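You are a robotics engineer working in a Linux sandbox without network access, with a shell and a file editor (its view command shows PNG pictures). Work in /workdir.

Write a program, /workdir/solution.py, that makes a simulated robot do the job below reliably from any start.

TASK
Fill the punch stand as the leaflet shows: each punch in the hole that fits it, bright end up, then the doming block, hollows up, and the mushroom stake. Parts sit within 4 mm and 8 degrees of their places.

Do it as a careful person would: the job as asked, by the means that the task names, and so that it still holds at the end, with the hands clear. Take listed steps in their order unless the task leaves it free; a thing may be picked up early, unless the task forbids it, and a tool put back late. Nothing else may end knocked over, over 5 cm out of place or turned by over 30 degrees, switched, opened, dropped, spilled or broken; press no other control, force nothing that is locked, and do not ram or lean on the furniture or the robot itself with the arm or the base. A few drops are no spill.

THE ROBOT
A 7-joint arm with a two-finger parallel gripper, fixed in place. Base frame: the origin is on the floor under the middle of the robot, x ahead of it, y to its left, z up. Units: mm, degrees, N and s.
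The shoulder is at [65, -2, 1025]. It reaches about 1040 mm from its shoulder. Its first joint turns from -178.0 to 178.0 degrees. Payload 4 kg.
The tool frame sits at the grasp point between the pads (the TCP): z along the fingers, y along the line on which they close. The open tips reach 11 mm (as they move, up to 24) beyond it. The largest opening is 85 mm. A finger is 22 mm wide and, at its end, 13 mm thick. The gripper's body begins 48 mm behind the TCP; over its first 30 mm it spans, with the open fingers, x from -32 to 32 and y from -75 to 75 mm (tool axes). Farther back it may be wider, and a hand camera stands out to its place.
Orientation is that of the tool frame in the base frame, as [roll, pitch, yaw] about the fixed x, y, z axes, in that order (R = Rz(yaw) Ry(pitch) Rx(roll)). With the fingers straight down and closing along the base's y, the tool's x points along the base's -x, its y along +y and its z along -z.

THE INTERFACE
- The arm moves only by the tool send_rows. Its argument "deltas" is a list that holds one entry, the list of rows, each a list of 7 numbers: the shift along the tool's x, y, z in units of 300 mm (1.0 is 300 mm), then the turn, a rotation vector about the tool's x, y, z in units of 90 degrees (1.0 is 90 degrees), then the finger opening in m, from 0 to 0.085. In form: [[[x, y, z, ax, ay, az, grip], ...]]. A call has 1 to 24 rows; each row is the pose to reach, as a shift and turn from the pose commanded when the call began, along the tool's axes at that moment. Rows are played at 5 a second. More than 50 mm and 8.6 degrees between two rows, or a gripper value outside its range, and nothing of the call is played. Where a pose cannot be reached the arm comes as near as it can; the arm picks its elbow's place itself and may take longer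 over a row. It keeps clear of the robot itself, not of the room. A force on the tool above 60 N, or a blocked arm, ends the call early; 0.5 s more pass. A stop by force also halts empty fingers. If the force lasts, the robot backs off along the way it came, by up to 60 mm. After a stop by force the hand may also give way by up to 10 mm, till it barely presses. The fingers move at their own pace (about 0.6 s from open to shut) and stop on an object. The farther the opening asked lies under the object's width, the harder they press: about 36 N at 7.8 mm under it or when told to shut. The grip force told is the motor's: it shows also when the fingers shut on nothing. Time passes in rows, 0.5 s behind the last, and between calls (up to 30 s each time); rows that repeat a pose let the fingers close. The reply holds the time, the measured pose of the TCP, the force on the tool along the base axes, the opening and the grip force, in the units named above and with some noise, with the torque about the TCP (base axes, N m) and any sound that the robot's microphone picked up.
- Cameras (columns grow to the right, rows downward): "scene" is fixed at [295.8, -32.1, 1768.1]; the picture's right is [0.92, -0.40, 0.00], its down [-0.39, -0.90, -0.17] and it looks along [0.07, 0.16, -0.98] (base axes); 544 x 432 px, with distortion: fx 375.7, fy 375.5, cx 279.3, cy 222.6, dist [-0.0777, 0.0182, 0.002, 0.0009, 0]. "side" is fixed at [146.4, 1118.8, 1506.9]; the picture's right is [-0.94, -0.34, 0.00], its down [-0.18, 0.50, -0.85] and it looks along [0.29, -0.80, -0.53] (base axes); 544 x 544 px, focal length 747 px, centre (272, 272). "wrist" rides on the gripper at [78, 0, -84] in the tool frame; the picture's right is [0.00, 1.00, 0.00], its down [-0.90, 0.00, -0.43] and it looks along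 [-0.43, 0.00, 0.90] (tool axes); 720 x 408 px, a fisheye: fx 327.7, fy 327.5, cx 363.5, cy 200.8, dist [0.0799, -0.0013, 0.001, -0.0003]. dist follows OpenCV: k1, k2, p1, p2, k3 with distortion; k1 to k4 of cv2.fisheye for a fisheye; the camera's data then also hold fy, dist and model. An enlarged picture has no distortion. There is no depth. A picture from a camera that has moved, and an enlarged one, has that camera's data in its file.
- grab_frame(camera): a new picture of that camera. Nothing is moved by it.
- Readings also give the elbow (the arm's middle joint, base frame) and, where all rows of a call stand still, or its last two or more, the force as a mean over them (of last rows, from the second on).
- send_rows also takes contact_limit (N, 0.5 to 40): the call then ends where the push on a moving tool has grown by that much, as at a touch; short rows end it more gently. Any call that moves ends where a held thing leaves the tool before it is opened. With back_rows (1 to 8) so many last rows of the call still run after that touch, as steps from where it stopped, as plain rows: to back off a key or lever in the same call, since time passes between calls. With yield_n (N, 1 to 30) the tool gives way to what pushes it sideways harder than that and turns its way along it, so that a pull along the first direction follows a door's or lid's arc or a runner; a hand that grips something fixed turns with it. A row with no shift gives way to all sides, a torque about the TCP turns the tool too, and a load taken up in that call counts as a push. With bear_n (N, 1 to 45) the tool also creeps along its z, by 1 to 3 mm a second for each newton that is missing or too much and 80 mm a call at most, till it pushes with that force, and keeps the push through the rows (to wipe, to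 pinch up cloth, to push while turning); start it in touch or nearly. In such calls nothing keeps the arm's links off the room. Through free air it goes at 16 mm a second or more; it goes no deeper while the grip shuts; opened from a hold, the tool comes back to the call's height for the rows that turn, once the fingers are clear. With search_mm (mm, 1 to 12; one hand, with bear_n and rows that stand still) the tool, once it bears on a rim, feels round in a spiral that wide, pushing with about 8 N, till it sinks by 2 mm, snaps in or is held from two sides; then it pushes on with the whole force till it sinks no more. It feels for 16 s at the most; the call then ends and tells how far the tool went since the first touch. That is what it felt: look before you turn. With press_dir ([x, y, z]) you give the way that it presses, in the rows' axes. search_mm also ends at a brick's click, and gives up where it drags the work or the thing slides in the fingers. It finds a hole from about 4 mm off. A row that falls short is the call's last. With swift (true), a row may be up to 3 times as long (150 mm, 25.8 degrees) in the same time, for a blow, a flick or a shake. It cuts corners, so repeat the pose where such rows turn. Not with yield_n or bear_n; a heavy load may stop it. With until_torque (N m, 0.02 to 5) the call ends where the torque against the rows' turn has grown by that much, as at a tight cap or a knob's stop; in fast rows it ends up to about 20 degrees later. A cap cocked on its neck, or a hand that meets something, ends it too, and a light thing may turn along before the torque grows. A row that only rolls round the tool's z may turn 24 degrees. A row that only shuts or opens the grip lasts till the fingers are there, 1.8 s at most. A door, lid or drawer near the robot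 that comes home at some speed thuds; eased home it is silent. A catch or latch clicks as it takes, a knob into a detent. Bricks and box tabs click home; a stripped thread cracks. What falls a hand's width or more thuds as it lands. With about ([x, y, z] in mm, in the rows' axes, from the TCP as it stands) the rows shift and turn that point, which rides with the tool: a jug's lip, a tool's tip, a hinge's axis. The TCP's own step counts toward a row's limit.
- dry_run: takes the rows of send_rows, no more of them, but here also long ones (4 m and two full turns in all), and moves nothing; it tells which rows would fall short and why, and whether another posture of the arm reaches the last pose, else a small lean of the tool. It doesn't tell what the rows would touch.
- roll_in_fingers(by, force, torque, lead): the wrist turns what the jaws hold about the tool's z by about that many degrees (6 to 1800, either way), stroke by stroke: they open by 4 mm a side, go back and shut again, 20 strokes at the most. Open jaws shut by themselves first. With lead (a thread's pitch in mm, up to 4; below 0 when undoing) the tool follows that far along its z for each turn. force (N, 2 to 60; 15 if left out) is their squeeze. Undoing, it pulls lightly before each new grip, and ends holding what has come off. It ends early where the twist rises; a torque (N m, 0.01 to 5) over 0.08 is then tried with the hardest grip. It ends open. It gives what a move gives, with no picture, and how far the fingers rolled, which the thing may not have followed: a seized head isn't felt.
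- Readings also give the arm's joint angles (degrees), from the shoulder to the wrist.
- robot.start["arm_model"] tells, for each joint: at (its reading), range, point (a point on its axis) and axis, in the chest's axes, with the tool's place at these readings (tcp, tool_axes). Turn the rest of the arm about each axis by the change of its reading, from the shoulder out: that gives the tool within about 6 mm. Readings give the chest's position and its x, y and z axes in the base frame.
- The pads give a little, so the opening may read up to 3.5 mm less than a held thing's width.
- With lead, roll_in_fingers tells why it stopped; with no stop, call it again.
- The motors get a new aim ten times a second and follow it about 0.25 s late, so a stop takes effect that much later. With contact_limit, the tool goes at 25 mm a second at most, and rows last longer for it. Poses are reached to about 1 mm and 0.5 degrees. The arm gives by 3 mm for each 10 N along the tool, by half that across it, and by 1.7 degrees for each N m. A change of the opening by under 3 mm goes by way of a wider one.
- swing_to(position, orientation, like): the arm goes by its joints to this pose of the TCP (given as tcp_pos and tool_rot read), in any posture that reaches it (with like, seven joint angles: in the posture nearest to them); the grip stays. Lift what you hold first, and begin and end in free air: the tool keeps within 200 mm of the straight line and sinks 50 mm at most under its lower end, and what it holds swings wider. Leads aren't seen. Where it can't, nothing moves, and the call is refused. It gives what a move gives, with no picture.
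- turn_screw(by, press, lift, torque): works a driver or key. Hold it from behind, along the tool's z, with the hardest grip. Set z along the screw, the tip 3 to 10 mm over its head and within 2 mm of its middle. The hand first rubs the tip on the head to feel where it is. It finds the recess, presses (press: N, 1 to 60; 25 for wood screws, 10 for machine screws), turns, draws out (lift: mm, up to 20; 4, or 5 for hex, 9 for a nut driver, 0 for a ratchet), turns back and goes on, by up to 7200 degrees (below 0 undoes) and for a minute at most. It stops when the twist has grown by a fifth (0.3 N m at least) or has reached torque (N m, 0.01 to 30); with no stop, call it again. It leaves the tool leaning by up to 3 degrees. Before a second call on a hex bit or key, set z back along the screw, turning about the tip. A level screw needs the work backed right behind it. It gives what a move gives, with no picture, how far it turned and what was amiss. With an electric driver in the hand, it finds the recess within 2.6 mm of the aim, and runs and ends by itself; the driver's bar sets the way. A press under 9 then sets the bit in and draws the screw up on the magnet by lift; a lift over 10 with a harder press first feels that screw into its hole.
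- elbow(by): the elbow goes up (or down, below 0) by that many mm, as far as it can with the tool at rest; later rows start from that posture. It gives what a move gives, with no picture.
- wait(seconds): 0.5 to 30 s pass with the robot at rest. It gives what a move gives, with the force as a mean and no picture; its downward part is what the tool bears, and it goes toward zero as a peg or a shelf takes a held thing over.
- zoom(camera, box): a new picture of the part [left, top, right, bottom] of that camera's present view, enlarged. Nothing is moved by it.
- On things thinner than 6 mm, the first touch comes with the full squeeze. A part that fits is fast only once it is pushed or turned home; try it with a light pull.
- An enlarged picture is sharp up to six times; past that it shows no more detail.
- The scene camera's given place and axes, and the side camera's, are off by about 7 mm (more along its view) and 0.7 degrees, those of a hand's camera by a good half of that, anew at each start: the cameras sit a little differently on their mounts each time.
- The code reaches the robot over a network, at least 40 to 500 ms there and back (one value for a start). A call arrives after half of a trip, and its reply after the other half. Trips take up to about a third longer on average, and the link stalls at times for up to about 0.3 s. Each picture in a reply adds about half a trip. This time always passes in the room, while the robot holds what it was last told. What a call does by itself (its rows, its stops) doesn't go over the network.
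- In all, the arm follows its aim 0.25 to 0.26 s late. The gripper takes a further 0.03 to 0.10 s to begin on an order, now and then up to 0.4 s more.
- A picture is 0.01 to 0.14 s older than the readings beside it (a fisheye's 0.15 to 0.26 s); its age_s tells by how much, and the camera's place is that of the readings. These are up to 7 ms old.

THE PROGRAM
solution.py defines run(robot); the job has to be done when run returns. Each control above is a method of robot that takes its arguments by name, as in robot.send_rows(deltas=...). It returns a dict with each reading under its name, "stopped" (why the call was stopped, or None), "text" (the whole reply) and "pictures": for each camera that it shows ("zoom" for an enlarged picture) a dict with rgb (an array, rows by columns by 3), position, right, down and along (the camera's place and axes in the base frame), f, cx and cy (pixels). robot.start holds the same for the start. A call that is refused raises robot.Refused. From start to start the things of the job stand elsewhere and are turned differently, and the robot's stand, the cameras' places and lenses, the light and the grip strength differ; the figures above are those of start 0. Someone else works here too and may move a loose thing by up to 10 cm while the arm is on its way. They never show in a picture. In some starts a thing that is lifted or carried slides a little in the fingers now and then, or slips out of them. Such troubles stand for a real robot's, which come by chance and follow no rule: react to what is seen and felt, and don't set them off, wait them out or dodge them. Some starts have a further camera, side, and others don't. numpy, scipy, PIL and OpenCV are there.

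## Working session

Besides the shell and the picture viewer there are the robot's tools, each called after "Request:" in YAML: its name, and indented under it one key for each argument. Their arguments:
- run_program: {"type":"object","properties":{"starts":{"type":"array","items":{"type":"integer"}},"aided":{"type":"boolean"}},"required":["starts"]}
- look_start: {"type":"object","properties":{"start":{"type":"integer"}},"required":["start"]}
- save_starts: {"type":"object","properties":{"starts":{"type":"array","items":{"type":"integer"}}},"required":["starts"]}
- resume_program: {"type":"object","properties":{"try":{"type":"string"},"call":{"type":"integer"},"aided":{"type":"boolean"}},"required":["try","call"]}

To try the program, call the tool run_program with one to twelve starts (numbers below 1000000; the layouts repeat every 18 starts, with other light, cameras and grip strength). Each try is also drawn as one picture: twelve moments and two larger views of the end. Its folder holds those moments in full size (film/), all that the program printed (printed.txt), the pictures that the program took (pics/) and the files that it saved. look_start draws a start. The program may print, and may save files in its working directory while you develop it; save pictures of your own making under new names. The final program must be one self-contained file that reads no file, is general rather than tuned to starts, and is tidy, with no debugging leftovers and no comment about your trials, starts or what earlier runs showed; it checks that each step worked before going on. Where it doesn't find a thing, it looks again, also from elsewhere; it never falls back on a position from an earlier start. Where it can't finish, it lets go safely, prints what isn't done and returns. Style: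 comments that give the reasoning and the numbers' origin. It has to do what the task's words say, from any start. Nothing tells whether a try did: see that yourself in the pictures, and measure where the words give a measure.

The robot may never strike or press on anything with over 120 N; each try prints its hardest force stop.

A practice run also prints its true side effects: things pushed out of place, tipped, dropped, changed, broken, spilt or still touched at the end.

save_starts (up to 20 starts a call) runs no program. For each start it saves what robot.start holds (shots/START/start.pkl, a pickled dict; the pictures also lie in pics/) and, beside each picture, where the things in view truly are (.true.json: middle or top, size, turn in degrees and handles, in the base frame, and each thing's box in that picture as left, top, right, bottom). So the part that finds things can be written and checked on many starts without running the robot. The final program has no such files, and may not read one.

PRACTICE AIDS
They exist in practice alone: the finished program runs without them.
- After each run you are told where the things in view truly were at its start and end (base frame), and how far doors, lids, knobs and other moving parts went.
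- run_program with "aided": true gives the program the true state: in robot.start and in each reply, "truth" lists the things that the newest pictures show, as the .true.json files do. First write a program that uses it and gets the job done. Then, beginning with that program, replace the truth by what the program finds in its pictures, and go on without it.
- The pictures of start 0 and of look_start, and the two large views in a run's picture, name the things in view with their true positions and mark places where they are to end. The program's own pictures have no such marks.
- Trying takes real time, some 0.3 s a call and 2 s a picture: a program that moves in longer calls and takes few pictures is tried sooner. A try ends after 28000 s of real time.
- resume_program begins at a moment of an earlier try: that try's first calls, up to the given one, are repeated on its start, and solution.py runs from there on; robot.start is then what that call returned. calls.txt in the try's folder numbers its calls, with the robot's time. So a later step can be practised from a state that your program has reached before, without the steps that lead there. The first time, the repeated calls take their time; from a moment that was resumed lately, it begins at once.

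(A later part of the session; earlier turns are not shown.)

```bash
cd /workdir && cat src/f_sight.py && cat -n src/g_eyes.py | sed -n 1,180p
```

```text
# ---------------------------------------------------------------- pictures

# A fitted pose.  `quality` is the mean strength, 0 to 1, of the edges found on the shape's
# lines; `score` adds them up, so that of two shapes the one that explains more edges wins;
# `support` is the sum of the strengths in the view that has least of them; `count` is the number of points in sight.
Match = namedtuple('Match', 'score quality support count pose mount')


class View:
    """An enlarged picture, which has no distortion, and the camera's pose."""

    def __init__(self, picture, mount=np.eye(4)):
        self.told = shift(*picture['position'])
        self.told[:3, :3] = Rotation.from_matrix(np.c_[picture['right'], picture['down'], picture['along']]).as_matrix()
        self.camera = self.told @ mount
        self.focal, self.centre = picture['f'], np.array([picture['cx'], picture['cy']])
        self.image = cv2.GaussianBlur(picture['rgb'].astype(np.float32), (0, 0), 0.8)
        self.visible = np.pad(np.ones(np.subtract(self.image.shape[:2], 8), np.float32), 4)
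        # Ratios of colours hardly change between light and shade.
        red, green, blue = cv2.split(np.log(cv2.GaussianBlur(self.image, (0, 0), 1.2) + 8))
        self.redness, self.yellowness = red - green, green - blue

    def hide(self, solids):
        """Mark what lies behind these convex point sets."""
        for points in solids:
            hull = cv2.convexHull(self.project(points).astype(np.int32))
            cv2.fillConvexPoly(self.visible, hull, 0)
            cv2.polylines(self.visible, [hull], True, 0, 7)

    def project(self, points):
        local = (points - self.camera[:3, 3]) @ self.camera[:3, :3]
        return self.centre + self.focal * local[..., :2] / np.maximum(local[..., 2:], 10)

    def sample(self, image, pixels):
        """The image's values at an array of rows of pixels; 0 outside it."""
        return cv2.remap(image, pixels.astype(np.float32), None, cv2.INTER_LINEAR)

    def sees(self, points):
        return self.sample(self.visible, self.project(points)[None])[0] > 0.5

    def contour(self, shape, pose, spacing=1.5):
        """Points of the shape's outline and marks that show here, and their normals in the picture."""
        hulls, points, normals = [], [np.empty((0, 3))], [np.empty((0, 2))]
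        for solid in shape.solids:
            pixels = self.project(carry(pose, solid))
            order = cv2.convexHull(pixels.astype(np.float32), returnPoints=False)[:, 0]
            sides = np.roll(pixels[order], -1, 0) - pixels[order]
            lengths = np.maximum(norm(sides, axis=1), 1e-6)
            hulls.append((solid[order], pixels[order], lengths, sides[:, ::-1] * [1, -1] / lengths[:, None]))
        step = spacing * self.focal / norm(pose[:3, 3] - self.camera[:3, 3])
        for hull in hulls:
            corners, _, lengths, outward = hull
            ends = np.cumsum(lengths)
            places = np.arange(step / 2, min(ends[-1], 500 * step), step)
            i = np.searchsorted(ends, places)
            back = ((ends[i] - places) / lengths[i])[:, None]
            along = back * corners[i] + (1 - back) * np.roll(corners, -1, 0)[i]
            beyond = self.project(carry(pose, along)) + 1.5 * outward[i]
            free = np.ones(len(i), bool)
            for other in hulls:
                if other is not hull:
                    free &= (beyond @ other[3].T - (other[1] * other[3]).sum(1)).max(1) > 0
            points.append(along[free])
            normals.append(outward[i][free])
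        for line, facing in shape.marks:
            ray = self.camera[:3, 3] - carry(pose, line[0])
            if ray @ pose[:3, :3] @ facing > 0.2 * norm(ray):
                tangents = np.gradient(self.project(carry(pose, line)), axis=0)
                points.append(line)
                normals.append(tangents[:, ::-1] * [1, -1] / np.maximum(norm(tangents, axis=1), 1e-6)[:, None])
        return np.vstack(points), np.vstack(normals)

    def edges(self, pixels, normals, reach):
        """How many pixels along each normal the best edge within `reach` lies, and its strength."""
        steps = np.arange(-np.ceil(reach) - 2, np.ceil(reach) + 2.1, 0.5)
        across = pixels[:, None] + steps[:, None] * normals[:, None]
        tangents = normals[:, None, ::-1] * [1, -1]
        profiles = sum(self.sample(self.image, across + k * tangents) for k in (-2, 0, 2)) / 3
        slope = 2 * norm(gaussian_filter1d(profiles, 1.6, axis=1, order=1), axis=2)
        # A step counts against the brightness around it; grain and wood figure stay near 0.02.
        contrast = slope / (profiles.mean(2) + 50)
        peaks = (slope >= np.roll(slope, 1, 1)) & (slope > np.roll(slope, -1, 1)) & (np.abs(steps) <= reach)
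        strength = peaks * contrast ** 2 / (contrast ** 2 + 0.035 ** 2)
        best = np.clip((strength * contrast ** 0.25 * np.exp(-(steps / reach) ** 2 / 2)).argmax(1), 1, len(steps) - 2)
        rows = np.arange(len(best))
        left, middle, right = (slope[rows, best + k] for k in (-1, 0, 1))
        finer = 0.25 * (left - right) / np.minimum(left - 2 * middle + right, -1e-6)
        return steps[best] + np.clip(finer, -0.5, 0.5), strength[rows, best]

    def measure(self, shape, pose, reach, screens):
        """For each visible point of the contour: the point, the direction in which it would have to move,
        both in the camera's frame, how many mm its edge lies that way, and the edge's strength."""
        points, normals = self.contour(shape, pose)
        points = carry(pose, points)
        keep = self.sees(points) if len(points) else np.zeros(0, bool)
        if screens is not None and keep.any():
            keep &= ~screens.hides(points, self.camera[:3, 3])
        if not keep.any():
            return np.empty((0, 3)), np.empty((0, 3)), np.empty(0), np.empty(0)
        points, normals = points[keep], normals[keep]
        local = carry(inv(self.camera), points)
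        scale = np.maximum(local[:, 2], 10) / self.focal
        offset, strength = self.edges(self.project(points), normals, np.clip(reach / np.median(scale), 1.5, 60))
        return local, np.c_[normals, -(normals * local[:, :2]).sum(1) / local[:, 2]], offset * scale, strength

    def from_above(self, image, middle, extent, cell):
        """The image as a map of the level plane through `middle`; x grows with the column, y with the row."""
        ticks = np.arange(-extent, extent, cell)
        places = middle + np.stack([*np.meshgrid(ticks, ticks), np.zeros((len(ticks), len(ticks)))], 2)
        return self.sample(image * self.visible, self.project(places)), places


def fit(shape, pose, views, reach, leeway, screens=None, frame=None, calibrate=False):
    """Move the shape onto the edges in the views, which are sought ever nearer, from `reach` mm down.

    `leeway` is how far it is likely to be off, along and about the axes of `frame`.  `screens`
    are the obstacles that may hide some of it.  With `calibrate`, the camera's mount is fitted too.
    """
    frame = pose @ shift(z=shape.length / 2) if frame is None else frame
    start, change, mount = inv(frame) @ pose, np.zeros(12), np.eye(4)
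    prior = 1 / np.square([*leeway, *np.array([5, 5, 5, 0.7, 0.7, 0.7]) * (1 if calibrate else 1e-5)])
    for radius in np.geomspace(reach, 0.7, int(np.log(reach) * 2) + 4):
        rows, offsets, strengths = [], [], []
        for view in views:
            local, push, offset, strength = view.measure(shape, pose, radius, screens)
            to_frame = inv(frame) @ view.camera
            way = push @ to_frame[:3, :3].T
            rows.append(np.c_[way, np.radians(np.cross(carry(to_frame, local) - change[:3], way)),
                              -push, -np.radians(np.cross(local, push))])
            offsets.append(offset)
            strengths.append(strength)
        rows, offsets, strengths = (np.concatenate(v) for v in (rows, offsets, strengths))
        step = np.zeros(12)
        for scale in radius * np.array([1, 0.5, 0.3, 0.3]):
            # Neighbouring points share their errors, so each counts as good to 0.7 mm only.
            weights = strengths / (1 + ((offsets - rows @ step) / scale) ** 2) / 0.7 ** 2
            weighted = rows.T * weights
            step = np.linalg.solve(weighted @ rows + np.diag(prior), weighted @ offsets - prior * change)
        change += step
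        pose = frame @ shift(*change[:3]) @ turn(*change[3:6]) @ start
        if calibrate:
            mount = shift(*change[6:9]) @ turn(*change[9:])
            for view in views:
                view.camera = view.told @ mount
    found = [view.measure(shape, pose, 0.55, screens) for view in views]
    strengths = np.concatenate([one[3] for one in found])
    # Edges across a flat punch count threefold: its long ones would also match a rail, or itself end for end.
    ways = np.vstack([one[1] @ view.camera[:3, :3].T for one, view in zip(found, views)])
    weights = 1 + 2 * isinstance(shape, FlatPunch) * (ways @ pose[:3, 2] / norm(ways, axis=1)) ** 2
    quality = weights @ strengths / max(weights.sum(), 30)
    return Match(weights @ (strengths - 0.4), quality, min(one[3].sum() for one in found), len(strengths), pose, mount)


def matches(chart, places, outlines, border, count, spread=6):
    """Where, and how turned, convex outlines best cover high values of the chart, with low ones on a border round them.

    Gives up to `count` of (contrast, place, turns); the turns are those that fit about equally well.
    """
    cell = places[0, 1, 0] - places[0, 0, 0]
    half = int((max(norm(o[:, :2], axis=1).max() for o in outlines) + border) / cell) + 2
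    angles, scores = np.arange(0, 360, spread), []
    for angle in angles:
        inside = np.zeros((2 * half + 1, 2 * half + 1), np.uint8)
        for outline in outlines:
            corners = (carry(turn(z=angle), outline)[:, :2] / cell + half) * 16
            cv2.fillConvexPoly(inside, cv2.convexHull(corners.astype(np.int32)), 1, shift=4)
        around = (cv2.distanceTransform(1 - inside, cv2.DIST_L2, 3) < border / cell) & (inside == 0)
        kernel = inside / inside.sum() - around / around.sum()
        scores.append(cv2.filter2D(chart, -1, kernel.astype(np.float32), borderType=cv2.BORDER_CONSTANT))
    scores, found = np.array(scores), []
    best = scores.max(0)
    for _ in range(count):
        at = np.unravel_index(best.argmax(), best.shape)
        by_angle = scores[:, at[0], at[1]]
        quarters = (by_angle.argmax() + np.arange(4) * len(angles) // 4) % len(angles)
        found.append((best[at], places[at], angles[quarters[by_angle[quarters] >= min(best[at] * 0.7, best[at])]]))
        best[norm(places - places[at], axis=2) < 4 * border] = -1
    return found


     1	# ---------------------------------------------------------------- finding things
     2	
     3	# Qualities.  The right shape in the right place has 0.8 to 0.9 and a wrong one under 0.65; but bright steel
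     4	# that mirrors the wood round it has weak edges, so less is asked of a part that is just where it is expected.
     5	GOOD_FIT, FAIR_FIT = 0.7, 0.58
     6	
     7	
     8	class Eyes:
     9	    """Takes the pictures, and keeps the planner's places of things up to date."""
    10	
    11	    def __init__(self, arm, planner):
    12	        self.arm, self.planner = arm, planner
    13	        self.mount = np.eye(4)      # the wrist camera's true pose in the frame that it is said to have
    14	        self.plain = 0.0            # yellowness of mat and wood; steel has 0.2 less, brass 0.5 more
    15	        holes = [part.hole for part in planner.parts]
    16	        slots = [centred(*hole[2:], 0) + [*hole[:2], 0] for hole in holes if len(hole) == 4]
    17	        bores = [ring(hole[2] / 2, 0, 20) + [*hole[:2], 0] for hole in holes if len(hole) == 3]
    18	        self.stand = Fixture([centred(*STAND_SIZE[:2], 0)] + slots, bores)
    19	        self.board = Fixture([centred(*MAT_SIZE, 0)] + [oblong(a[0], b[0], a[1], b[1], b[2]) for a, b in RAILS])
    20	
    21	    def picture(self, camera, box):
    22	        return self.arm.robot.zoom(camera=camera, box=[int(edge) for edge in box])['pictures']['zoom']
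    23	
    24	    def snap(self, target, radius):
    25	        """A wrist picture of what lies within `radius` of the target, from where the arm rests."""
    26	        self.arm.call('wait', seconds=0.5)      # a picture is up to 0.26 s old
    27	        lens, tool = self.arm.robot.start['pictures']['wrist'], self.arm.pose
    28	        ray = carry(inv(tool @ CAMERA), target)
    29	        # In a fisheye picture, distances from the centre go with the angle from its axis.
    30	        angle = np.arccos(ray[2] / norm(ray))
    31	        middle = [lens['cx'], lens['cy']] + lens['f'] * ray[:2] / norm(ray) / np.sinc(angle / np.pi)
    32	        half, size = lens['f'] * np.arctan(radius / norm(ray)), lens['rgb'].shape[1::-1]
    33	        middle = np.clip(middle, 20, np.subtract(size, 20))
    34	        view = View(self.picture('wrist', np.clip([*middle - half, *middle + half], 0, size * 2)), self.mount)
    35	        view.hide(carry(tool, np.vstack(solid)) for solid in finger_solids(self.arm.width))
    36	        view.target, view.radius = target, radius
    37	        return view
    38	
    39	    def look(self, target, radius, tilt=0, yaws=None, earlier=None):
    40	        self.arm.travel(self.planner.vantage(target, 200 + 0.75 * radius, tilt, yaws, self.arm.posture, earlier))
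    41	        if self.arm.part is None and self.arm.opening < FULL_OPENING:
    42	            self.arm.grip(FULL_OPENING)
    43	        return self.snap(target, radius)
    44	
    45	    # ---- the board and the stand
    46	
    47	    def glimpse_board(self):
    48	        """The board's rough pose from the scene camera: a green oblong, its x away from the robot."""
    49	        height, width = self.arm.robot.start['pictures']['scene']['rgb'].shape[:2]
    50	        view = View(self.picture('scene', (0, 0, width, height)))
    51	        green = np.clip(-view.redness / 0.35 - 0.3, 0, 1)
    52	        chart, places = view.from_above(green, np.array([200, 0, BOARD_TOP]), 1100, 8)
    53	        # The template is the mat without the stand's footprint.
    54	        mat = [oblong(-179, 179, 120, 364, 0), oblong(-179, 179, -364, -120, 0),
    55	               oblong(-179, -115, -120, 120, 0), oblong(65, 179, -120, 120, 0)]
    56	        _, place, angles = matches(chart, places, mat, 30, 1, 3)[0]
    57	        board = shift(*place) @ turn(z=angles[0])
    58	        return board if board[:3, 0] @ (place - self.planner.arm.shoulder) > 0 else board @ turn(z=180)
    59	
    60	    def find_stand(self):
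    61	        """The stand's pose, and the wide view that shows it: an oblong of wood on the green, with its holes."""
    62	        board = self.planner.board
    63	        for x, y, tilt in ((0, 0, 0), (0, 0, 20), (-80, 220, 0), (-80, -220, 0), (-120, 0, 0)):
    64	            view = self.look(carry(board, np.array([x, y, 15])), 240, tilt)
    65	            chart, places = view.from_above(np.clip(view.redness / 0.4, -0.5, 0.5), view.target + [0, 0, 30], 320, 4)
    66	            fits = [fit(self.stand, shift(*place) @ turn(z=angle), [view], 12, (20, 20, 10, 0.05, 0.05, 5))
    67	                    for _, place, angles in matches(chart, places, [centred(*STAND_SIZE[:2], 0)], 20, 2, 3)
    68	                    for angle in angles]
    69	            best = max(fits, key=lambda match: match.score)
    70	            if best.quality > FAIR_FIT and best.support > 150:
    71	                return best.pose, view
    72	        raise Setback('the stand cannot be found')
    73	
    74	    def survey_bench(self, swivel):
    75	        """Find the stand and the board, and fit the camera's mount; gives the wide views that were taken.
    76	
    77	        The near views are taken from three sides of the stand, turned on by `swivel`.
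    78	        """
    79	        planner, self.mount = self.planner, np.eye(4)
    80	        planner.board = self.glimpse_board()
    81	        planner.stand, first = self.find_stand()
    82	        self.plain = np.median(first.from_above(first.yellowness, planner.stand[:3, 3], 80, 2)[0])
    83	        # Views from several sides tell the camera's offset, those from far apart how it is turned.
    84	        yaw = heading(planner.stand[:3, 0]) + swivel
    85	        near = [self.look(planner.stand[:3, 3], 150, 30, [yaw + way]) for way in (90, 0, -90)]
    86	        wide = [self.look(carry(planner.stand, np.array([25, y, -30])), 240) for y in (-240, 240)] + [first]
    87	        match = fit(self.stand, planner.stand, near + wide, 30, (10, 10, 10, 0.05, 0.05, 3), calibrate=True)
    88	        # The arm's poses are good to about 1 mm, so a view may be off by that much; twice that is a fault.
    89	        for view in near:
    90	            alone = fit(self.stand, match.pose, [view], 3, (2, 2, 2, 0.1, 0.1, 0.3))
    91	            if alone.quality < FAIR_FIT or norm(difference(match.pose, alone.pose)[0]) > 2:
    92	                raise Setback('the views of the stand do not agree')
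    93	        self.mount, planner.stand = match.mount, match.pose
    94	        # The stand belongs 25 before the board's middle; if it has been moved, the scene camera's guess is nearer.
    95	        under = planner.stand @ shift(25, 0, -STAND_SIZE[2])
    96	        glimpsed = shift(*planner.board[:2, 3], under[2, 3]) @ turn(z=heading(planner.board[:3, 0]))
    97	        planner.board = max((fit(self.board, guess, wide, reach, (reach, reach, 0.01, 0.01, 0.01, 2))
    98	                             for guess, reach in ((under, 2.5), (glimpsed, 20))), key=lambda match: match.score).pose
    99	        return wide
   100	
   101	    def stand_has_moved(self, view):
   102	        """Whether enough of the stand should show in this view, but its edges are not there."""
   103	        match = fit(self.stand, self.planner.stand, [view], 2, (1, 1, 0.1, 0.01, 0.01, 0.3), self.planner.screens())
   104	        return match.count >= 30 and match.quality < 0.45
   105	
   106	    def follow_stand(self):
   107	        """Find the stand anew; what is seated in it has moved with it."""
   108	        old, (pose, view) = self.planner.stand, self.find_stand()
   109	        views = [view, self.look(pose[:3, 3], 150, 30)]
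   110	        seated = [part for part in self.planner.parts if self.planner.is_seated(part)]
   111	        self.planner.stand = fit(self.stand, pose, views, 4, (5, 5, 0.5, 0.05, 0.05, 2)).pose
   112	        for part in seated:
   113	            part.pose = self.planner.stand @ inv(old) @ part.pose
   114	
   115	    def measure_leaflet(self):
   116	        """Fit the leaflet's outline, so that the hand may work next to it; gives whether that has told something new."""
   117	        planner, board = self.planner, self.planner.board
   118	        if planner.leaflet is not None:
   119	            return False
   120	        face = carry(turn(y=LEAFLET_LEAN - 90), centred(*LEAFLET_SIZE, 0) + [LEAFLET_SIZE[0] / 2, 0, 0])
   121	        # It is expected some 30 behind the board and within 100 of its middle; one view goes to each end.
   122	        views = [self.look(carry(board, np.array([240, y, 20])), 160, 30, [heading(board[:3, 0])]) for y in (-210, 210)]
   123	        screens = Obstacles(planner.racks() + planner.loose())
   124	        best = max((fit(Fixture([face]), board @ shift(215, y, -BOARD_SIZE[2]), views, 20, (20, 20, 0.01, 0.01, 0.01, 4),
   125	                        screens) for y in range(-100, 101, 20)), key=lambda match: match.score)
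   126	        if best.quality > GOOD_FIT and best.support > 12:
   127	            planner.leaflet = best.pose
   128	        return planner.leaflet is not None
   129	
   130	    # ---- loose parts
   131	
   132	    def metal(self, part, view):
   133	        """How much each pixel looks like the part; brass may also glare as white as steel."""
   134	        steel = np.clip((self.plain - view.yellowness) / 0.15 - 0.3, 0, 1)
   135	        brass = np.clip((view.yellowness - self.plain) / 0.25 - 0.5, 0, 1)
   136	        return (steel if part.colour == 'steel' else np.maximum(brass, 0.7 * steel)).astype(np.float32)
   137	
   138	    def candidates(self, part, view, count, ways=None):
   139	        """(contrast, pose) for what looks like the part from above, lying on the board, stand, table or a rack."""
   140	        found, board = [], self.planner.board
   141	        # Each level: its top, its size, and whether the part is sought on it or round it.
   142	        levels = [(board, BOARD_SIZE, 1), (self.planner.stand, STAND_SIZE, 1),
   143	                  (board @ shift(z=-BOARD_SIZE[2]), BOARD_SIZE, -1)]
   144	        levels += [(board @ shift(x, y, NOTCH_HEIGHT), RACK_SIZE, 1) for x, y in RACKS if isinstance(part, Punch)]
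   145	        extent, cell = 1.4 * view.radius, view.radius / 80
   146	        # Floor and paper are as grey as steel, but a disc of 70 fits into them, counting what is out of sight.
   147	        disc = cv2.getStructuringElement(cv2.MORPH_ELLIPSE, (int(35 / cell) * 2 + 1,) * 2)
   148	        for lying, (level, size, side) in product(part.lying[:ways], levels):
   149	            lying = lying @ shift(z=-part.length / 2)
   150	            outlines = [carry(lying, solid) for solid in part.solids]
   151	            top, bottom = (extreme(np.vstack(outlines)[:, 2]) for extreme in (max, min))
   152	            middle = np.array([*view.target[:2], level[2, 3] + top - bottom])
   153	            chart, places = view.from_above(self.metal(part, view), middle, extent, cell)
   154	            unseen = 1 - view.from_above(1, middle, extent, cell)[0]
   155	            chart -= np.minimum(chart, cv2.morphologyEx(chart + unseen, cv2.MORPH_OPEN, disc))
   156	            chart *= side * (np.abs(carry(inv(level), places)[..., :2]) - np.divide(size[:2], 2)).max(2) < 30
   157	            if chart.max() > 0.5:
   158	                found += [(contrast, shift(*place) @ shift(z=-top) @ turn(z=angle) @ lying)
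   159	                          for contrast, place, angles in matches(chart, places, outlines, 6, count)
   160	                          for angle in angles if contrast > 0.2]
   161	        return found
   162	
   163	    def triangulate(self, part, pose, views):
   164	        """Slide a candidate along the first view's ray, and tip it, until it covers metal in all views."""
   165	        middle = part.middle(pose)
   166	        ray = views[0].camera[:3, 3] - middle
   167	        tips = (0, -7, 7, -14, 14, -22, 22, -30, 30, -40, 40) if isinstance(part, Punch) else (0,)
   168	        tipped = [shift(*middle) @ turn(*np.cross(pose[:3, 2], [0, 0, tip])) @ shift(*-middle) @ pose @ shift(z=along)
   169	                  for tip in tips for along in ((0, -5, 5) if abs(tip) > 20 else (0,))]
   170	        poses = np.array([shift(*ray * rise / ray[2]) @ one for one in tipped for rise in range(-18, 55, 3)])
   171	        scores = 0
   172	        for view in views:
   173	            points, normals = view.contour(part, pose, 3)
   174	            outward = normals @ view.camera[:3, :2].T @ pose[:3, :3]
   175	            metal = self.metal(part, view) * view.visible
   176	            for offset in (-2, 2):
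   177	                probes = (points + offset * outward) @ poses[:, :3, :3].transpose(0, 2, 1) + poses[:, None, :3, 3]
   178	                scores = scores - offset * view.sample(metal, view.project(probes)).mean(1)
   179	        return poses[scores.argmax()]
   180	
```

```bash
cd /workdir && cat -n src/g_eyes.py | sed -n 181,290p; cat -n src/h_job.py
```

```text
   181	    def sightings(self, part, views):
   182	        """Fits of the part that are good enough to be true."""
   183	        screens, found = self.planner.screens(part), []
   184	        for guess, reach in product(self.planner.likely_poses(part), (1.5, 4)):
   185	            if views[0].sees(part.middle(guess)[None])[0]:
   186	                match = fit(part, guess, views, reach, [reach] * 6, screens)
   187	                # Where the pictures cannot tell two poses apart, the expected one wins.
   188	                if match.quality > FAIR_FIT and part.is_near(match.pose, guess, 3.5, 5):
   189	                    found.append(match._replace(score=match.score + 15))
   190	                elif match.quality > GOOD_FIT:
   191	                    found.append(match)
   192	        others = []
   193	        if not any(match.quality > 0.78 and match.support > 20 for match in found):
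   194	            others = [fit(part, guess, views, 4, (5, 5, 5, 6, 6, 9), screens)
   195	                      for _, pose in self.candidates(part, views[0], 3)
   196	                      for guess in (pose, self.triangulate(part, pose, views))]
   197	        # The best fits may still have it end for end, or a quarter turn off.
   198	        others += [fit(part, pose, views, reach, (3, 3, 3, 3, 3, 3), screens)
   199	                   for match in sorted(found + others, key=lambda match: -match.score)[:2]
   200	                   for pose in part.look_alikes(match.pose) + [match.pose] for reach in (1.5, 3)]
   201	        return [match for match in found + [m for m in others if m.quality > GOOD_FIT] if match.score > 35]
   202	
   203	    def recognise(self, pairs, wanted):
   204	        """Find those of the wanted parts that the pairs of views show, and set their places; the best fits go first."""
   205	        planner, found = self.planner, []
   206	        fits = [(match, part) for views in pairs for part in wanted for match in self.sightings(part, views)]
   207	        for match, part in sorted(fits, key=lambda pair: -pair[0].score):
   208	            taken = [p.middle(p.pose) for p in planner.parts if p in found or p.sure and p is not part]
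   209	            if part not in found and all(norm(part.middle(match.pose) - place) > 10 for place in taken):
   210	                # Outside its hole, it is only sure if both views show it well; a whole punch scores over 100.
   211	                part.pose = part.upright(match.pose)
   212	                part.sure = match.support > 20 and match.score > 65 or planner.is_seat(part, match.pose)
   213	                found.append(part)
   214	        return found
   215	
   216	    def pair(self, target, radius, yaws=None):
   217	        """Views of a place from above and from the side."""
   218	        above = self.look(target, radius)
   219	        return [above, self.look(target, radius, 35, yaws, above.camera[:3, 3])]
   220	
   221	    def inspect(self, target, wanted, radius, yaws=None):
   222	        """Look at a place; gives the wanted parts that are there."""
   223	        return self.recognise([self.pair(target, radius, yaws)], wanted)
   224	
   225	    def search(self, part, target, radius):
   226	        """Look for the part at one place, and for all others whose places are in doubt."""
   227	        if carry(inv(self.planner.board), target)[0] > BOARD_SIZE[0] / 2:
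   228	            self.measure_leaflet()
   229	        if part in self.inspect(target, [other for other in self.planner.parts if not other.sure], radius):
   230	            # If it showed only at the edge of a view, or half hidden: go right over it, and look from its sides.
   231	            for yaw in (90, -90):
   232	                if not part.sure:
   233	                    self.inspect(part.middle(part.pose), [part], 100, [heading(part.pose[:3, 2]) + yaw])
   234	
   235	    def find(self, part, hints=()):
   236	        """Look for the part at the hints, then where it was last, then all over the bench (twice at the most)."""
   237	        board, part.sure = self.planner.board, False
   238	        likely = list(hints) + ([] if part.pose is None else [part.middle(part.pose)]) or [board[:3, 3]]
   239	        spots = [*product((-90, 100), range(-450, 451, 180)), *product((-240, 270), (-400, -220, 220, 400))]
   240	        everywhere = [carry(board, np.array([x, y, 0])) for x, y in spots if part.misses < 2]
   241	        done = []
   242	        for target in likely + sorted(everywhere, key=lambda place: norm(place[:2] - likely[0][:2])):
   243	            if any(norm(target[:2] - place) < 50 for place in done):
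   244	                continue
   245	            with suppress(*MISHAPS):    # a place that the arm cannot look at is passed over
   246	                self.search(part, np.array([*target[:2], board[2, 3] + 25]), 140 if done else 120)
   247	            if part.sure:
   248	                return
   249	            done.append(target[:2])
   250	        part.misses += 1
   251	        raise Setback('it cannot be found')
   252	
   253	    def confirm(self, part, lenient=False):
   254	        """Whether a picture from where the hand is shows the part as it is thought to lie.
   255	
   256	        If `lenient`, a poor fit will do, and so will a part that is all but hidden by its neighbours.
   257	        """
   258	        view, screens = self.snap(part.middle(part.pose), 62), self.planner.screens(part)
   259	        fits = [fit(part, part.pose, [view], reach, [reach / 2] * 6, screens) for reach in (1.5, 3)]
   260	        slack = 1.6 if lenient else 1
   261	        return lenient and fits[0].count < 20 or any(part.is_near(match.pose, part.pose, 2.5 * slack, 4 * slack)
   262	                                                     for match in fits if match.quality > GOOD_FIT / slack)
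   263	
   264	    def measure_grasp(self, view):
   265	        """The grasp as it is now.  Between the pads a part can slide along the tool's x and z, and swing about y."""
   266	        arm, part, tool, expected = self.arm, self.arm.part, self.arm.pose, self.arm.part.pose
   267	        pads, screens = tool @ shift(z=fingertip(arm.width) - 9), self.planner.screens(part)
   268	        best = fit(part, expected, [view], 1.5, (1, 0.5, 1, 0.7, 1, 1), screens, pads)
   269	        if best.quality < 0.8:
   270	            # The hole's edges lie close behind the part, and may pass for its own.  In a second picture
   271	            # from higher up the background has moved, while the part has stayed the same.
   272	            arm.move(shift(z=18) @ tool)
   273	            views = [view, self.snap(part.middle(part.pose), view.radius)]
   274	            views[1].camera = tool @ inv(arm.pose) @ views[1].camera
   275	            fits = [fit(part, expected, views, 1.5, (1, 0.5, 1, 0.7, 1, 1), screens, pads)]
   276	            fits += [fit(part, pads @ shift(x, 0, z) @ turn(y=swing) @ inv(pads) @ expected, views, 4,
   277	                         (3, 0.5, 3, 0.7, 5, 1.5), screens, pads)
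   278	                     for x, z, swing in product((0, -5, 5), (0, -5, 5, 10), (0, -10, 10, -22, 22, -36, 36))]
   279	            # Most likely it sits much as it was gripped: each mm and degree away from that has to be earned.
   280	            best = max(fits, key=lambda m: m.score - min(30, 3 * part.departure(expected, m.pose).sum()))
   281	        # Seen end on, a slim punch shows too little; it is then taken to sit as it was gripped.
   282	        return arm.grasp._replace(pose=inv(best.pose) @ tool) if best.quality > FAIR_FIT else arm.grasp
   283	
   284	
     1	# ---------------------------------------------------------------- the job
     2	
     3	TRIES = 10      # carries for one part in one round; a plain one takes one or two
     4	
     5	
     6	class Job:
     7	    def __init__(self, robot):
     8	        self.parts = parts_in_order()
     9	        self.punches = [part for part in self.parts if isinstance(part, Punch)]
    10	        self.planner = Planner(Kinematics(robot.start), self.parts)
    11	        self.arm = Arm(robot, self.planner)
    12	        self.eyes = Eyes(self.arm, self.planner)
    13	
    14	    def survey(self, swivel):
    15	        """Find the bench and all the parts, so that none of them is in the way unseen."""
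    16	        planner, eyes = self.planner, self.eyes
    17	        wide = eyes.survey_bench(swivel)
    18	        yaw = heading(planner.board[:3, 0])
    19	        # The punches are much alike, so both racks are seen before it is decided which one is which.
    20	        pairs = [eyes.pair(carry(planner.board, np.array([x, y, 20])), 120, [yaw + 90, yaw - 90])
    21	                 for x, y in RACKS[::-1]]
    22	        for part, (x, y) in product(eyes.recognise(pairs, self.punches), RACKS):
    23	            place = carry(inv(planner.board), part.middle(part.pose))
    24	            if norm(place[:2] - [x, y]) < 90 and abs(part.pose[:3, 2] @ planner.board[:3, 0]) > 0.99:
    25	                part.notch = shift(x, place[1], NOTCH_HEIGHT)
    26	        for part in self.parts:
    27	            if part.pose is None:
    28	                seen = [pair for view in wide for pair in eyes.candidates(part, view, 2, 1)]
    29	                seen.sort(key=lambda pair: -pair[0])
    30	                hints = [part.middle(pose) for pose in planner.likely_poses(part)[3:] + [pose for _, pose in seen]]
    31	                self.attempt(eyes.find, part, hints)
    32	
    33	    def pick(self, part, leg):
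    34	        """Grip the part and lift it free."""
    35	        arm, grasp = self.arm, leg.grasp
    36	        pick = part.pose @ grasp.pose
    37	        arm.grip(grasp.width + GAP)
    38	        arm.travel(leg.before)
    39	        arm.settle(pick @ shift(z=-STAND_OFF), 2.5)
    40	        # It may have been moved meanwhile.  After a failure it has been measured anew, and a poor view will do.
    41	        if not self.eyes.confirm(part, any(part.failures.values())):
    42	            raise Setback('it does not seem to lie as it did')
    43	        arm.settle(pick @ shift(z=-22))
    44	        arm.move(pick, step=4)
    45	        if not arm.is_at(pick, 4, 3):
    46	            raise Setback('the fingers met something')
    47	        arm.grip(0)
    48	        # The pads give by up to 3.5 mm.
    49	        if not -3.5 < arm.width - grasp.width < 2.5:
    50	            raise Setback('the fingers did not get hold of it')
    51	        # The pads have centred the part between them; along them it stays as it lay.
    52	        offset, swivel = difference(pick, arm.pose)
    53	        arm.part, arm.grasp = part, grasp._replace(pose=grasp.pose @ shift(offset[0], 0, offset[2]) @ turn(y=swivel[1]))
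    54	        top = shift(z=self.planner.lift(part, part.pose)) @ arm.pose
    55	        arm.move(top, limit=30)
    56	        if not arm.is_at(top, 5, 3):
    57	            arm.move(pick)
    58	            arm.part = None
    59	            raise Setback('it does not come free')
    60	
    61	    def aim(self, part, leg):
    62	        """Bring the part over its goal and measure it in the fingers; gives the leg as it has to be now."""
    63	        arm, planner, eyes = self.arm, self.planner, self.eyes
    64	        followed = False
    65	        for _ in range(5):
    66	            arm.travel(leg.over)
    67	            view = eyes.snap(part.middle(part.pose), 75)
    68	            arm.grasp = eyes.measure_grasp(view)
    69	            part.pose = arm.pose @ inv(arm.grasp.pose)
    70	            if leg.seated and not followed and eyes.stand_has_moved(view):
    71	                eyes.follow_stand()
    72	                followed = True
    73	            else:
    74	                offset, swivel = difference(leg.grasp.pose, arm.grasp.pose)
    75	                short = planner.shortfall(part, arm.grasp, leg.goal, leg.seated, planner.obstacles(part), True)
    76	                if short is not None and norm(offset) < 8 and norm(swivel) < 6:
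    77	                    return leg._replace(short=short)
    78	            leg = planner.plan(part, arm.posture, arm.grasp, leg.seated)
    79	        raise Setback('it keeps shifting in the fingers')
    80	
    81	    def lower(self, part, leg):
    82	        """Lower the part by touch; gives whether it has gone far enough to be let go."""
    83	        arm, place = self.arm, leg.goal @ self.arm.grasp.pose
    84	        hover = shift(z=self.planner.lift(part, leg.goal)) @ place
    85	        # Heights of the TCP: with the part well inside its hole or notch, and standing on the rim.
    86	        inside = place[2, 3] + max(part.depth / 2 if leg.seated else 1, leg.short) + 1.5
    87	        rim = place[2, 3] + (part.depth if leg.seated else 0)
    88	        arm.settle(hover)
    89	        arm.move(shift(z=leg.short or -2) @ place, step=3, limit=8)
    90	        if inside < arm.pose[2, 3] < rim + 8:
    91	            arm.move(arm.pose, rest=3, limit=None, bear_n=9, search_mm=5, press_dir=(-arm.pose[2, :3]).tolist())
    92	        # A rest need not be met exactly, as the part is looked at anew there.
    93	        if arm.pose[2, 3] <= inside + (0 if leg.seated else 4):
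    94	            return True
    95	        arm.move(shift(z=hover[2, 3] - arm.pose[2, 3]) @ arm.pose, limit=30)
    96	        return False
    97	
    98	    def put(self, part, leg):
    99	        """Take the held part to its goal and let go; if it will not go in, lay it down for a new grip."""
   100	        for attempt in range(5):
   101	            leg = self.aim(part, leg)
   102	            if self.lower(part, leg):
   103	                self.let_go()
   104	                part.pose = leg.goal
   105	                part.sure = leg.seated and self.eyes.confirm(part)
   106	                return
   107	            leg = self.planner.plan(part, self.arm.posture, self.arm.grasp, leg.seated and attempt < 2)
   108	        raise Setback('it does not go down into its place')
   109	
   110	    def let_go(self):
   111	        """Open a little, and back out along the fingers."""
   112	        arm = self.arm
   113	        arm.grip(arm.opening or (arm.width if arm.part is None else arm.grasp.width) + GAP)
   114	        arm.move(arm.pose @ shift(z=-STAND_OFF))
   115	
   116	    def lay_down(self, part):
   117	        self.put(part, self.planner.plan(part, self.arm.posture, self.arm.grasp, direct=False))
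   118	
   119	    def set_down(self, part):
   120	        """The last resort with a held part: straight down until it touches something."""
   121	        lowest = carry(part.pose, part.points)[:, 2].min()
   122	        self.arm.move(shift(z=self.planner.board[2, 3] - 20 - lowest) @ self.arm.pose, limit=6)
   123	
   124	    def recover(self, part):
   125	        """After a setback: be rid of the part if it is still held, and get the hand into free air."""
   126	        arm, top = self.arm, self.planner.board[2, 3]
   127	        if arm.part is None or not self.attempt(self.lay_down, part):
   128	            if arm.part is not None:
   129	                self.attempt(self.set_down, part)
   130	            self.let_go()
   131	        lowest = carry(arm.pose, self.planner.hand(arm.opening))[:, 2].min()
   132	        if lowest < top + 70:
   133	            arm.move(shift(z=top + 70 - lowest) @ arm.pose)
   134	
   135	    def convey(self, part, leg):
   136	        """Carry out one leg; if that goes wrong, gives hints where the part may be now."""
   137	        source, part.sure, hints = part.pose, False, []
   138	        try:
   139	            self.pick(part, leg)
   140	            self.put(part, leg)
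   141	            return hints
   142	        except Slip as why:
   143	            print(f'{part.name}: {why}')
   144	            # It is likely to lie under the hand, or back where it came from.
   145	            hints, part.pose = [part.middle(part.pose)], source
   146	        except MISHAPS as why:
   147	            print(f'{part.name}: {why}')
   148	            part.failures[leg.grasp.family] += 1
   149	        self.recover(part)
   150	        return hints
   151	
   152	    def make_room(self, part):
   153	        """For a part that has fallen where the fingers cannot get at it: take away a neighbour that is in the way.
   154	
   155	        First the leaflet is measured, as the room that was kept free for it may be all that is lacking.
   156	        """
   157	        if self.eyes.measure_leaflet():
   158	            return
   159	        for other in self.planner.blockers(part):
   160	            try:
   161	                leg = self.planner.plan(other, self.arm.posture, direct=False)
   162	            except Setback:
   163	                continue
   164	            self.eyes.find(other, self.convey(other, leg))
   165	            part.sure = False
   166	            return
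   167	        raise Setback('the arm cannot take it anywhere from where it is')
   168	
   169	    def seat(self, part):
   170	        """Carry the part, by way of rests if need be, until it is seen in its seat."""
   171	        hints = []
   172	        for _ in range(TRIES):
   173	            if not part.sure:
   174	                self.eyes.find(part, hints)
   175	            if self.planner.is_seated(part):
   176	                return
   177	            try:
   178	                leg = self.planner.plan(part, self.arm.posture)
   179	            except Setback:
   180	                self.make_room(part)
   181	            else:
   182	                hints = self.convey(part, leg)
   183	
   184	    def check(self, parts):
   185	        """Look over the stand once more: a later carry may have upset what was seated."""
   186	        seated = [part for part in parts if self.planner.is_seated(part)]
   187	        for part in seated:
   188	            part.sure = False
   189	        self.attempt(self.eyes.inspect, carry(self.planner.stand, np.array([0, 0, 25])), seated, 150)
   190	        # Where this overview leaves a doubt, a closer look decides.
   191	        for part in seated:
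   192	            if not self.planner.is_seated(part):
   193	                self.attempt(self.eyes.find, part)
   194	
   195	    def attempt(self, step, subject, *arguments):
   196	        """Run a step of the job; gives whether it worked, and prints why not."""
   197	        try:
   198	            step(subject, *arguments)
   199	            return True
   200	        except MISHAPS as why:
   201	            print(f'{subject.name}: {why}' if isinstance(subject, Part) else why)
   202	            return False
   203	
   204	    def work(self):
   205	        # A survey that fails is repeated from other sides.
   206	        if not any(self.attempt(self.survey, swivel) for swivel in (0, 25, -25, 45)):
   207	            return
   208	        # The punches come first; the block and the stake only follow once those have been checked.
   209	        for group in (self.punches, self.parts):
   210	            for _ in range(3):
   211	                for part in group:
   212	                    # The leaflet's order holds: a part gets a fresh look and a second chance before the next one.
   213	                    if not self.attempt(self.seat, part):
   214	                        part.sure = False
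   215	                        self.attempt(self.seat, part)
   216	                self.check(group)
   217	                if all(self.planner.is_seated(part) for part in group):
   218	                    break
   219	
   220	
   221	def run(robot):
   222	    job = Job(robot)
   223	    job.work()
   224	    missing = [part.name for part in job.parts if not job.planner.is_seated(part)]
   225	    print('Not in place: ' + ', '.join(missing) if missing else 'The stand is filled.')
```

```bash
cd /workdir && ls runs/018_start15 runs/018_start15/pics | head -60; cat runs/018_start15/trace.txt; ls keep/017_start828319; cat keep/017_start828319/printed.txt; sed -n 505,545p keep/017_start828319/calls.txt; cat dev/sheet.py
```

```text
runs/018_start15:
calls.txt
film
film.png
log.pkl
pics
printed.txt
solution.py
trace.txt

runs/018_start15/pics:
000_scene.json
000_scene.png
000_side.json
000_side.png
000_wrist.json
000_wrist.png
001_zoom.json
001_zoom.png
005_zoom.json
005_zoom.png
009_zoom.json
009_zoom.png
018_zoom.json
018_zoom.png
023_zoom.json
023_zoom.png
030_zoom.json
030_zoom.png
034_zoom.json
034_zoom.png
039_zoom.json
039_zoom.png
050_zoom.json
050_zoom.png
  58.3 bench [477.1 102.1 789.9] mount [1.8 2.9 3.3] [ 0.2 -0.1 -0.4] q [0.91, 0.44, 0.18, 0.27, 0.92, 0.94, 0.85, 0.95, 0.79, 0.78] board [ 24.9   0.1 -45. ] [ 0.  -0.   0.2]
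True true centre in fitted frame [ 94.    3.6 133.3] yaw err 0.3 [(19, 0.73, 17), (19, 0.73, 17), (12, 0.6, 11), (11, 0.59, 11), (6, 0.51, 9), (5, 0.49, 11)]
calls.txt
film
film.png
pics
printed.txt
solution.py
broad planisher: it slipped out of the fingers
doming block: it slipped out of the fingers
mushroom stake: it slipped out of the fingers
mushroom stake: it cannot be found
mushroom stake: it cannot be found
mushroom stake: it cannot be found
mushroom stake: it cannot be found
mushroom stake: it cannot be found
mushroom stake: it cannot be found
Not in place: mushroom stake
505 1093.1 s send_rows
506 1095.5 s send_rows
507 1097.0 s send_rows
508 1100.3 s send_rows
509 1101.5 s wait
510 1101.8 s zoom
511 1104.2 s send_rows
512 1105.3 s swing_to
513 1107.2 s swing_to
514 1109.3 s swing_to
515 1111.2 s swing_to
516 1112.5 s wait
517 1112.7 s zoom
518 1115.4 s send_rows
519 1116.5 s send_rows
520 1117.7 s send_rows
521 1119.8 s send_rows
522 1121.3 s send_rows
523 1124.5 s send_rows
524 1126.1 s send_rows
525 1129.4 s send_rows
526 1132.1 s swing_to
527 1134.0 s send_rows
528 1135.2 s wait
529 1135.4 s zoom
530 1138.5 s swing_to
531 1139.7 s wait
532 1139.9 s zoom
533 1146.4 s swing_to
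534 1147.7 s wait
535 1147.9 s zoom
536 1150.6 s swing_to
537 1151.9 s wait
538 1152.1 s zoom
539 1163.4 s swing_to
540 1164.6 s wait
541 1164.9 s zoom
542 1168.4 s swing_to
543 1171.7 s swing_to
544 1175.1 s swing_to
545 1178.4 s swing_to
# contact sheet of a try's pictures: run folder, first index, last index
import sys,glob,os,cv2,numpy as np
d=sys.argv[1]; a,b=int(sys.argv[2]),int(sys.argv[3]); S=int(sys.argv[4]) if len(sys.argv)>4 else 200; N=1600//S
fs=sorted(glob.glob(d+'/pics/*zoom*.png'),key=lambda p:int(os.path.basename(p).split('_')[0]))
ts=[l.split()[1] for l in open(d+'/calls.txt') if 'zoom' in l]
tiles=[]
for i,f in list(enumerate(fs))[a:b]:
    im=cv2.imread(f); h,w=im.shape[:2]; s=S/max(h,w); im=cv2.resize(im,None,fx=s,fy=s,interpolation=cv2.INTER_AREA)
    t=np.zeros((S,S,3),np.uint8); t[:im.shape[0],:im.shape[1]]=im[:S,:S]; cv2.putText(t,f'{i} {float(ts[i]):.0f}s',(3,14),0,.5,(0,255,255),1); tiles.append(t)
while len(tiles)%N: tiles.append(np.zeros_like(tiles[0]))
cv2.imwrite('/tmp/sheet.png',np.vstack([np.hstack(tiles[i:i+N]) for i in range(0,len(tiles),N)])); print(len(fs),len(ts))
```

```bash
cd /workdir && python3 -c "
import cv2,numpy as np
ims=[cv2.imread(f'runs/018_start{s}/pics/'+f) for s in (15,13,8) for f in sorted(__import__('os').listdir(f'runs/018_start{s}/pics'))[::-1][0:6:2] if f.endswith('png')]
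ims=[cv2.resize(i,(480,480)) for i in ims]
cv2.imwrite('/tmp/l.png',np.vstack([np.hstack(ims[i:i+3]) for i in (0,3,6)]))
"; tail -25 runs/018_start15/solution.py
```

```text
@wrap(Job, 'pick')
def _(old, self, part, leg):
    old(self, part, leg); P('  lifted w', self.arm.width, 'of', leg.grasp.width, *difference(leg.grasp.pose, self.arm.grasp.pose))
@wrap(Job, 'lower')
def _(old, self, part, leg):
    r = old(self, part, leg); P('  lowered', r, 'short', leg.short, 'left', (part.pose - leg.goal)[:3, 3], 'F', self.arm.reading['force']); return r
_run = run
def run(robot):
    try: _run(robot)
    except BaseException: print(traceback.format_exc())
    finally:
        job = JOB[0]
        try:
            job.eyes.picture('scene', (0, 0, 544, 432))
            for p in job.parts:
                t = TRUTH.get(p.name)
                if t: Q('FINAL', p.name, (np.array(t['centre']) - p.middle(p.seats(job.planner.stand)[0])), 'tilt', t['tilt'], 'yaw', round((t['yaw'] + 90 - heading(job.planner.stand[:3, 0]) + 180) % 360 - 180))
        except Exception as e: print(e)
        P('end, cpu', round(time.process_time())); pickle.dump(LOG, open('log.pkl', 'wb'))
def run(robot):
    job = Job(robot); e = job.eyes; e.survey_bench(0); LAST.clear(); r = e.measure_leaflet()
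    t = TRUTH['leaflet']; ms = sorted([m for s, m in LAST], key=lambda m: -m.score); m = ms[0]
    print(r, 'true centre in fitted frame', carry(inv(m.pose), np.array(t['centre'])), 'yaw err %.1f' % (heading(m.pose[:3, 0]) - 90 - t['yaw']), [(round(m.score), round(float(m.quality), 2), round(m.support)) for m in ms[:6]])
    for v in LOG[-2:]: pass
    pickle.dump(LOG, open('log.pkl', 'wb'))
```

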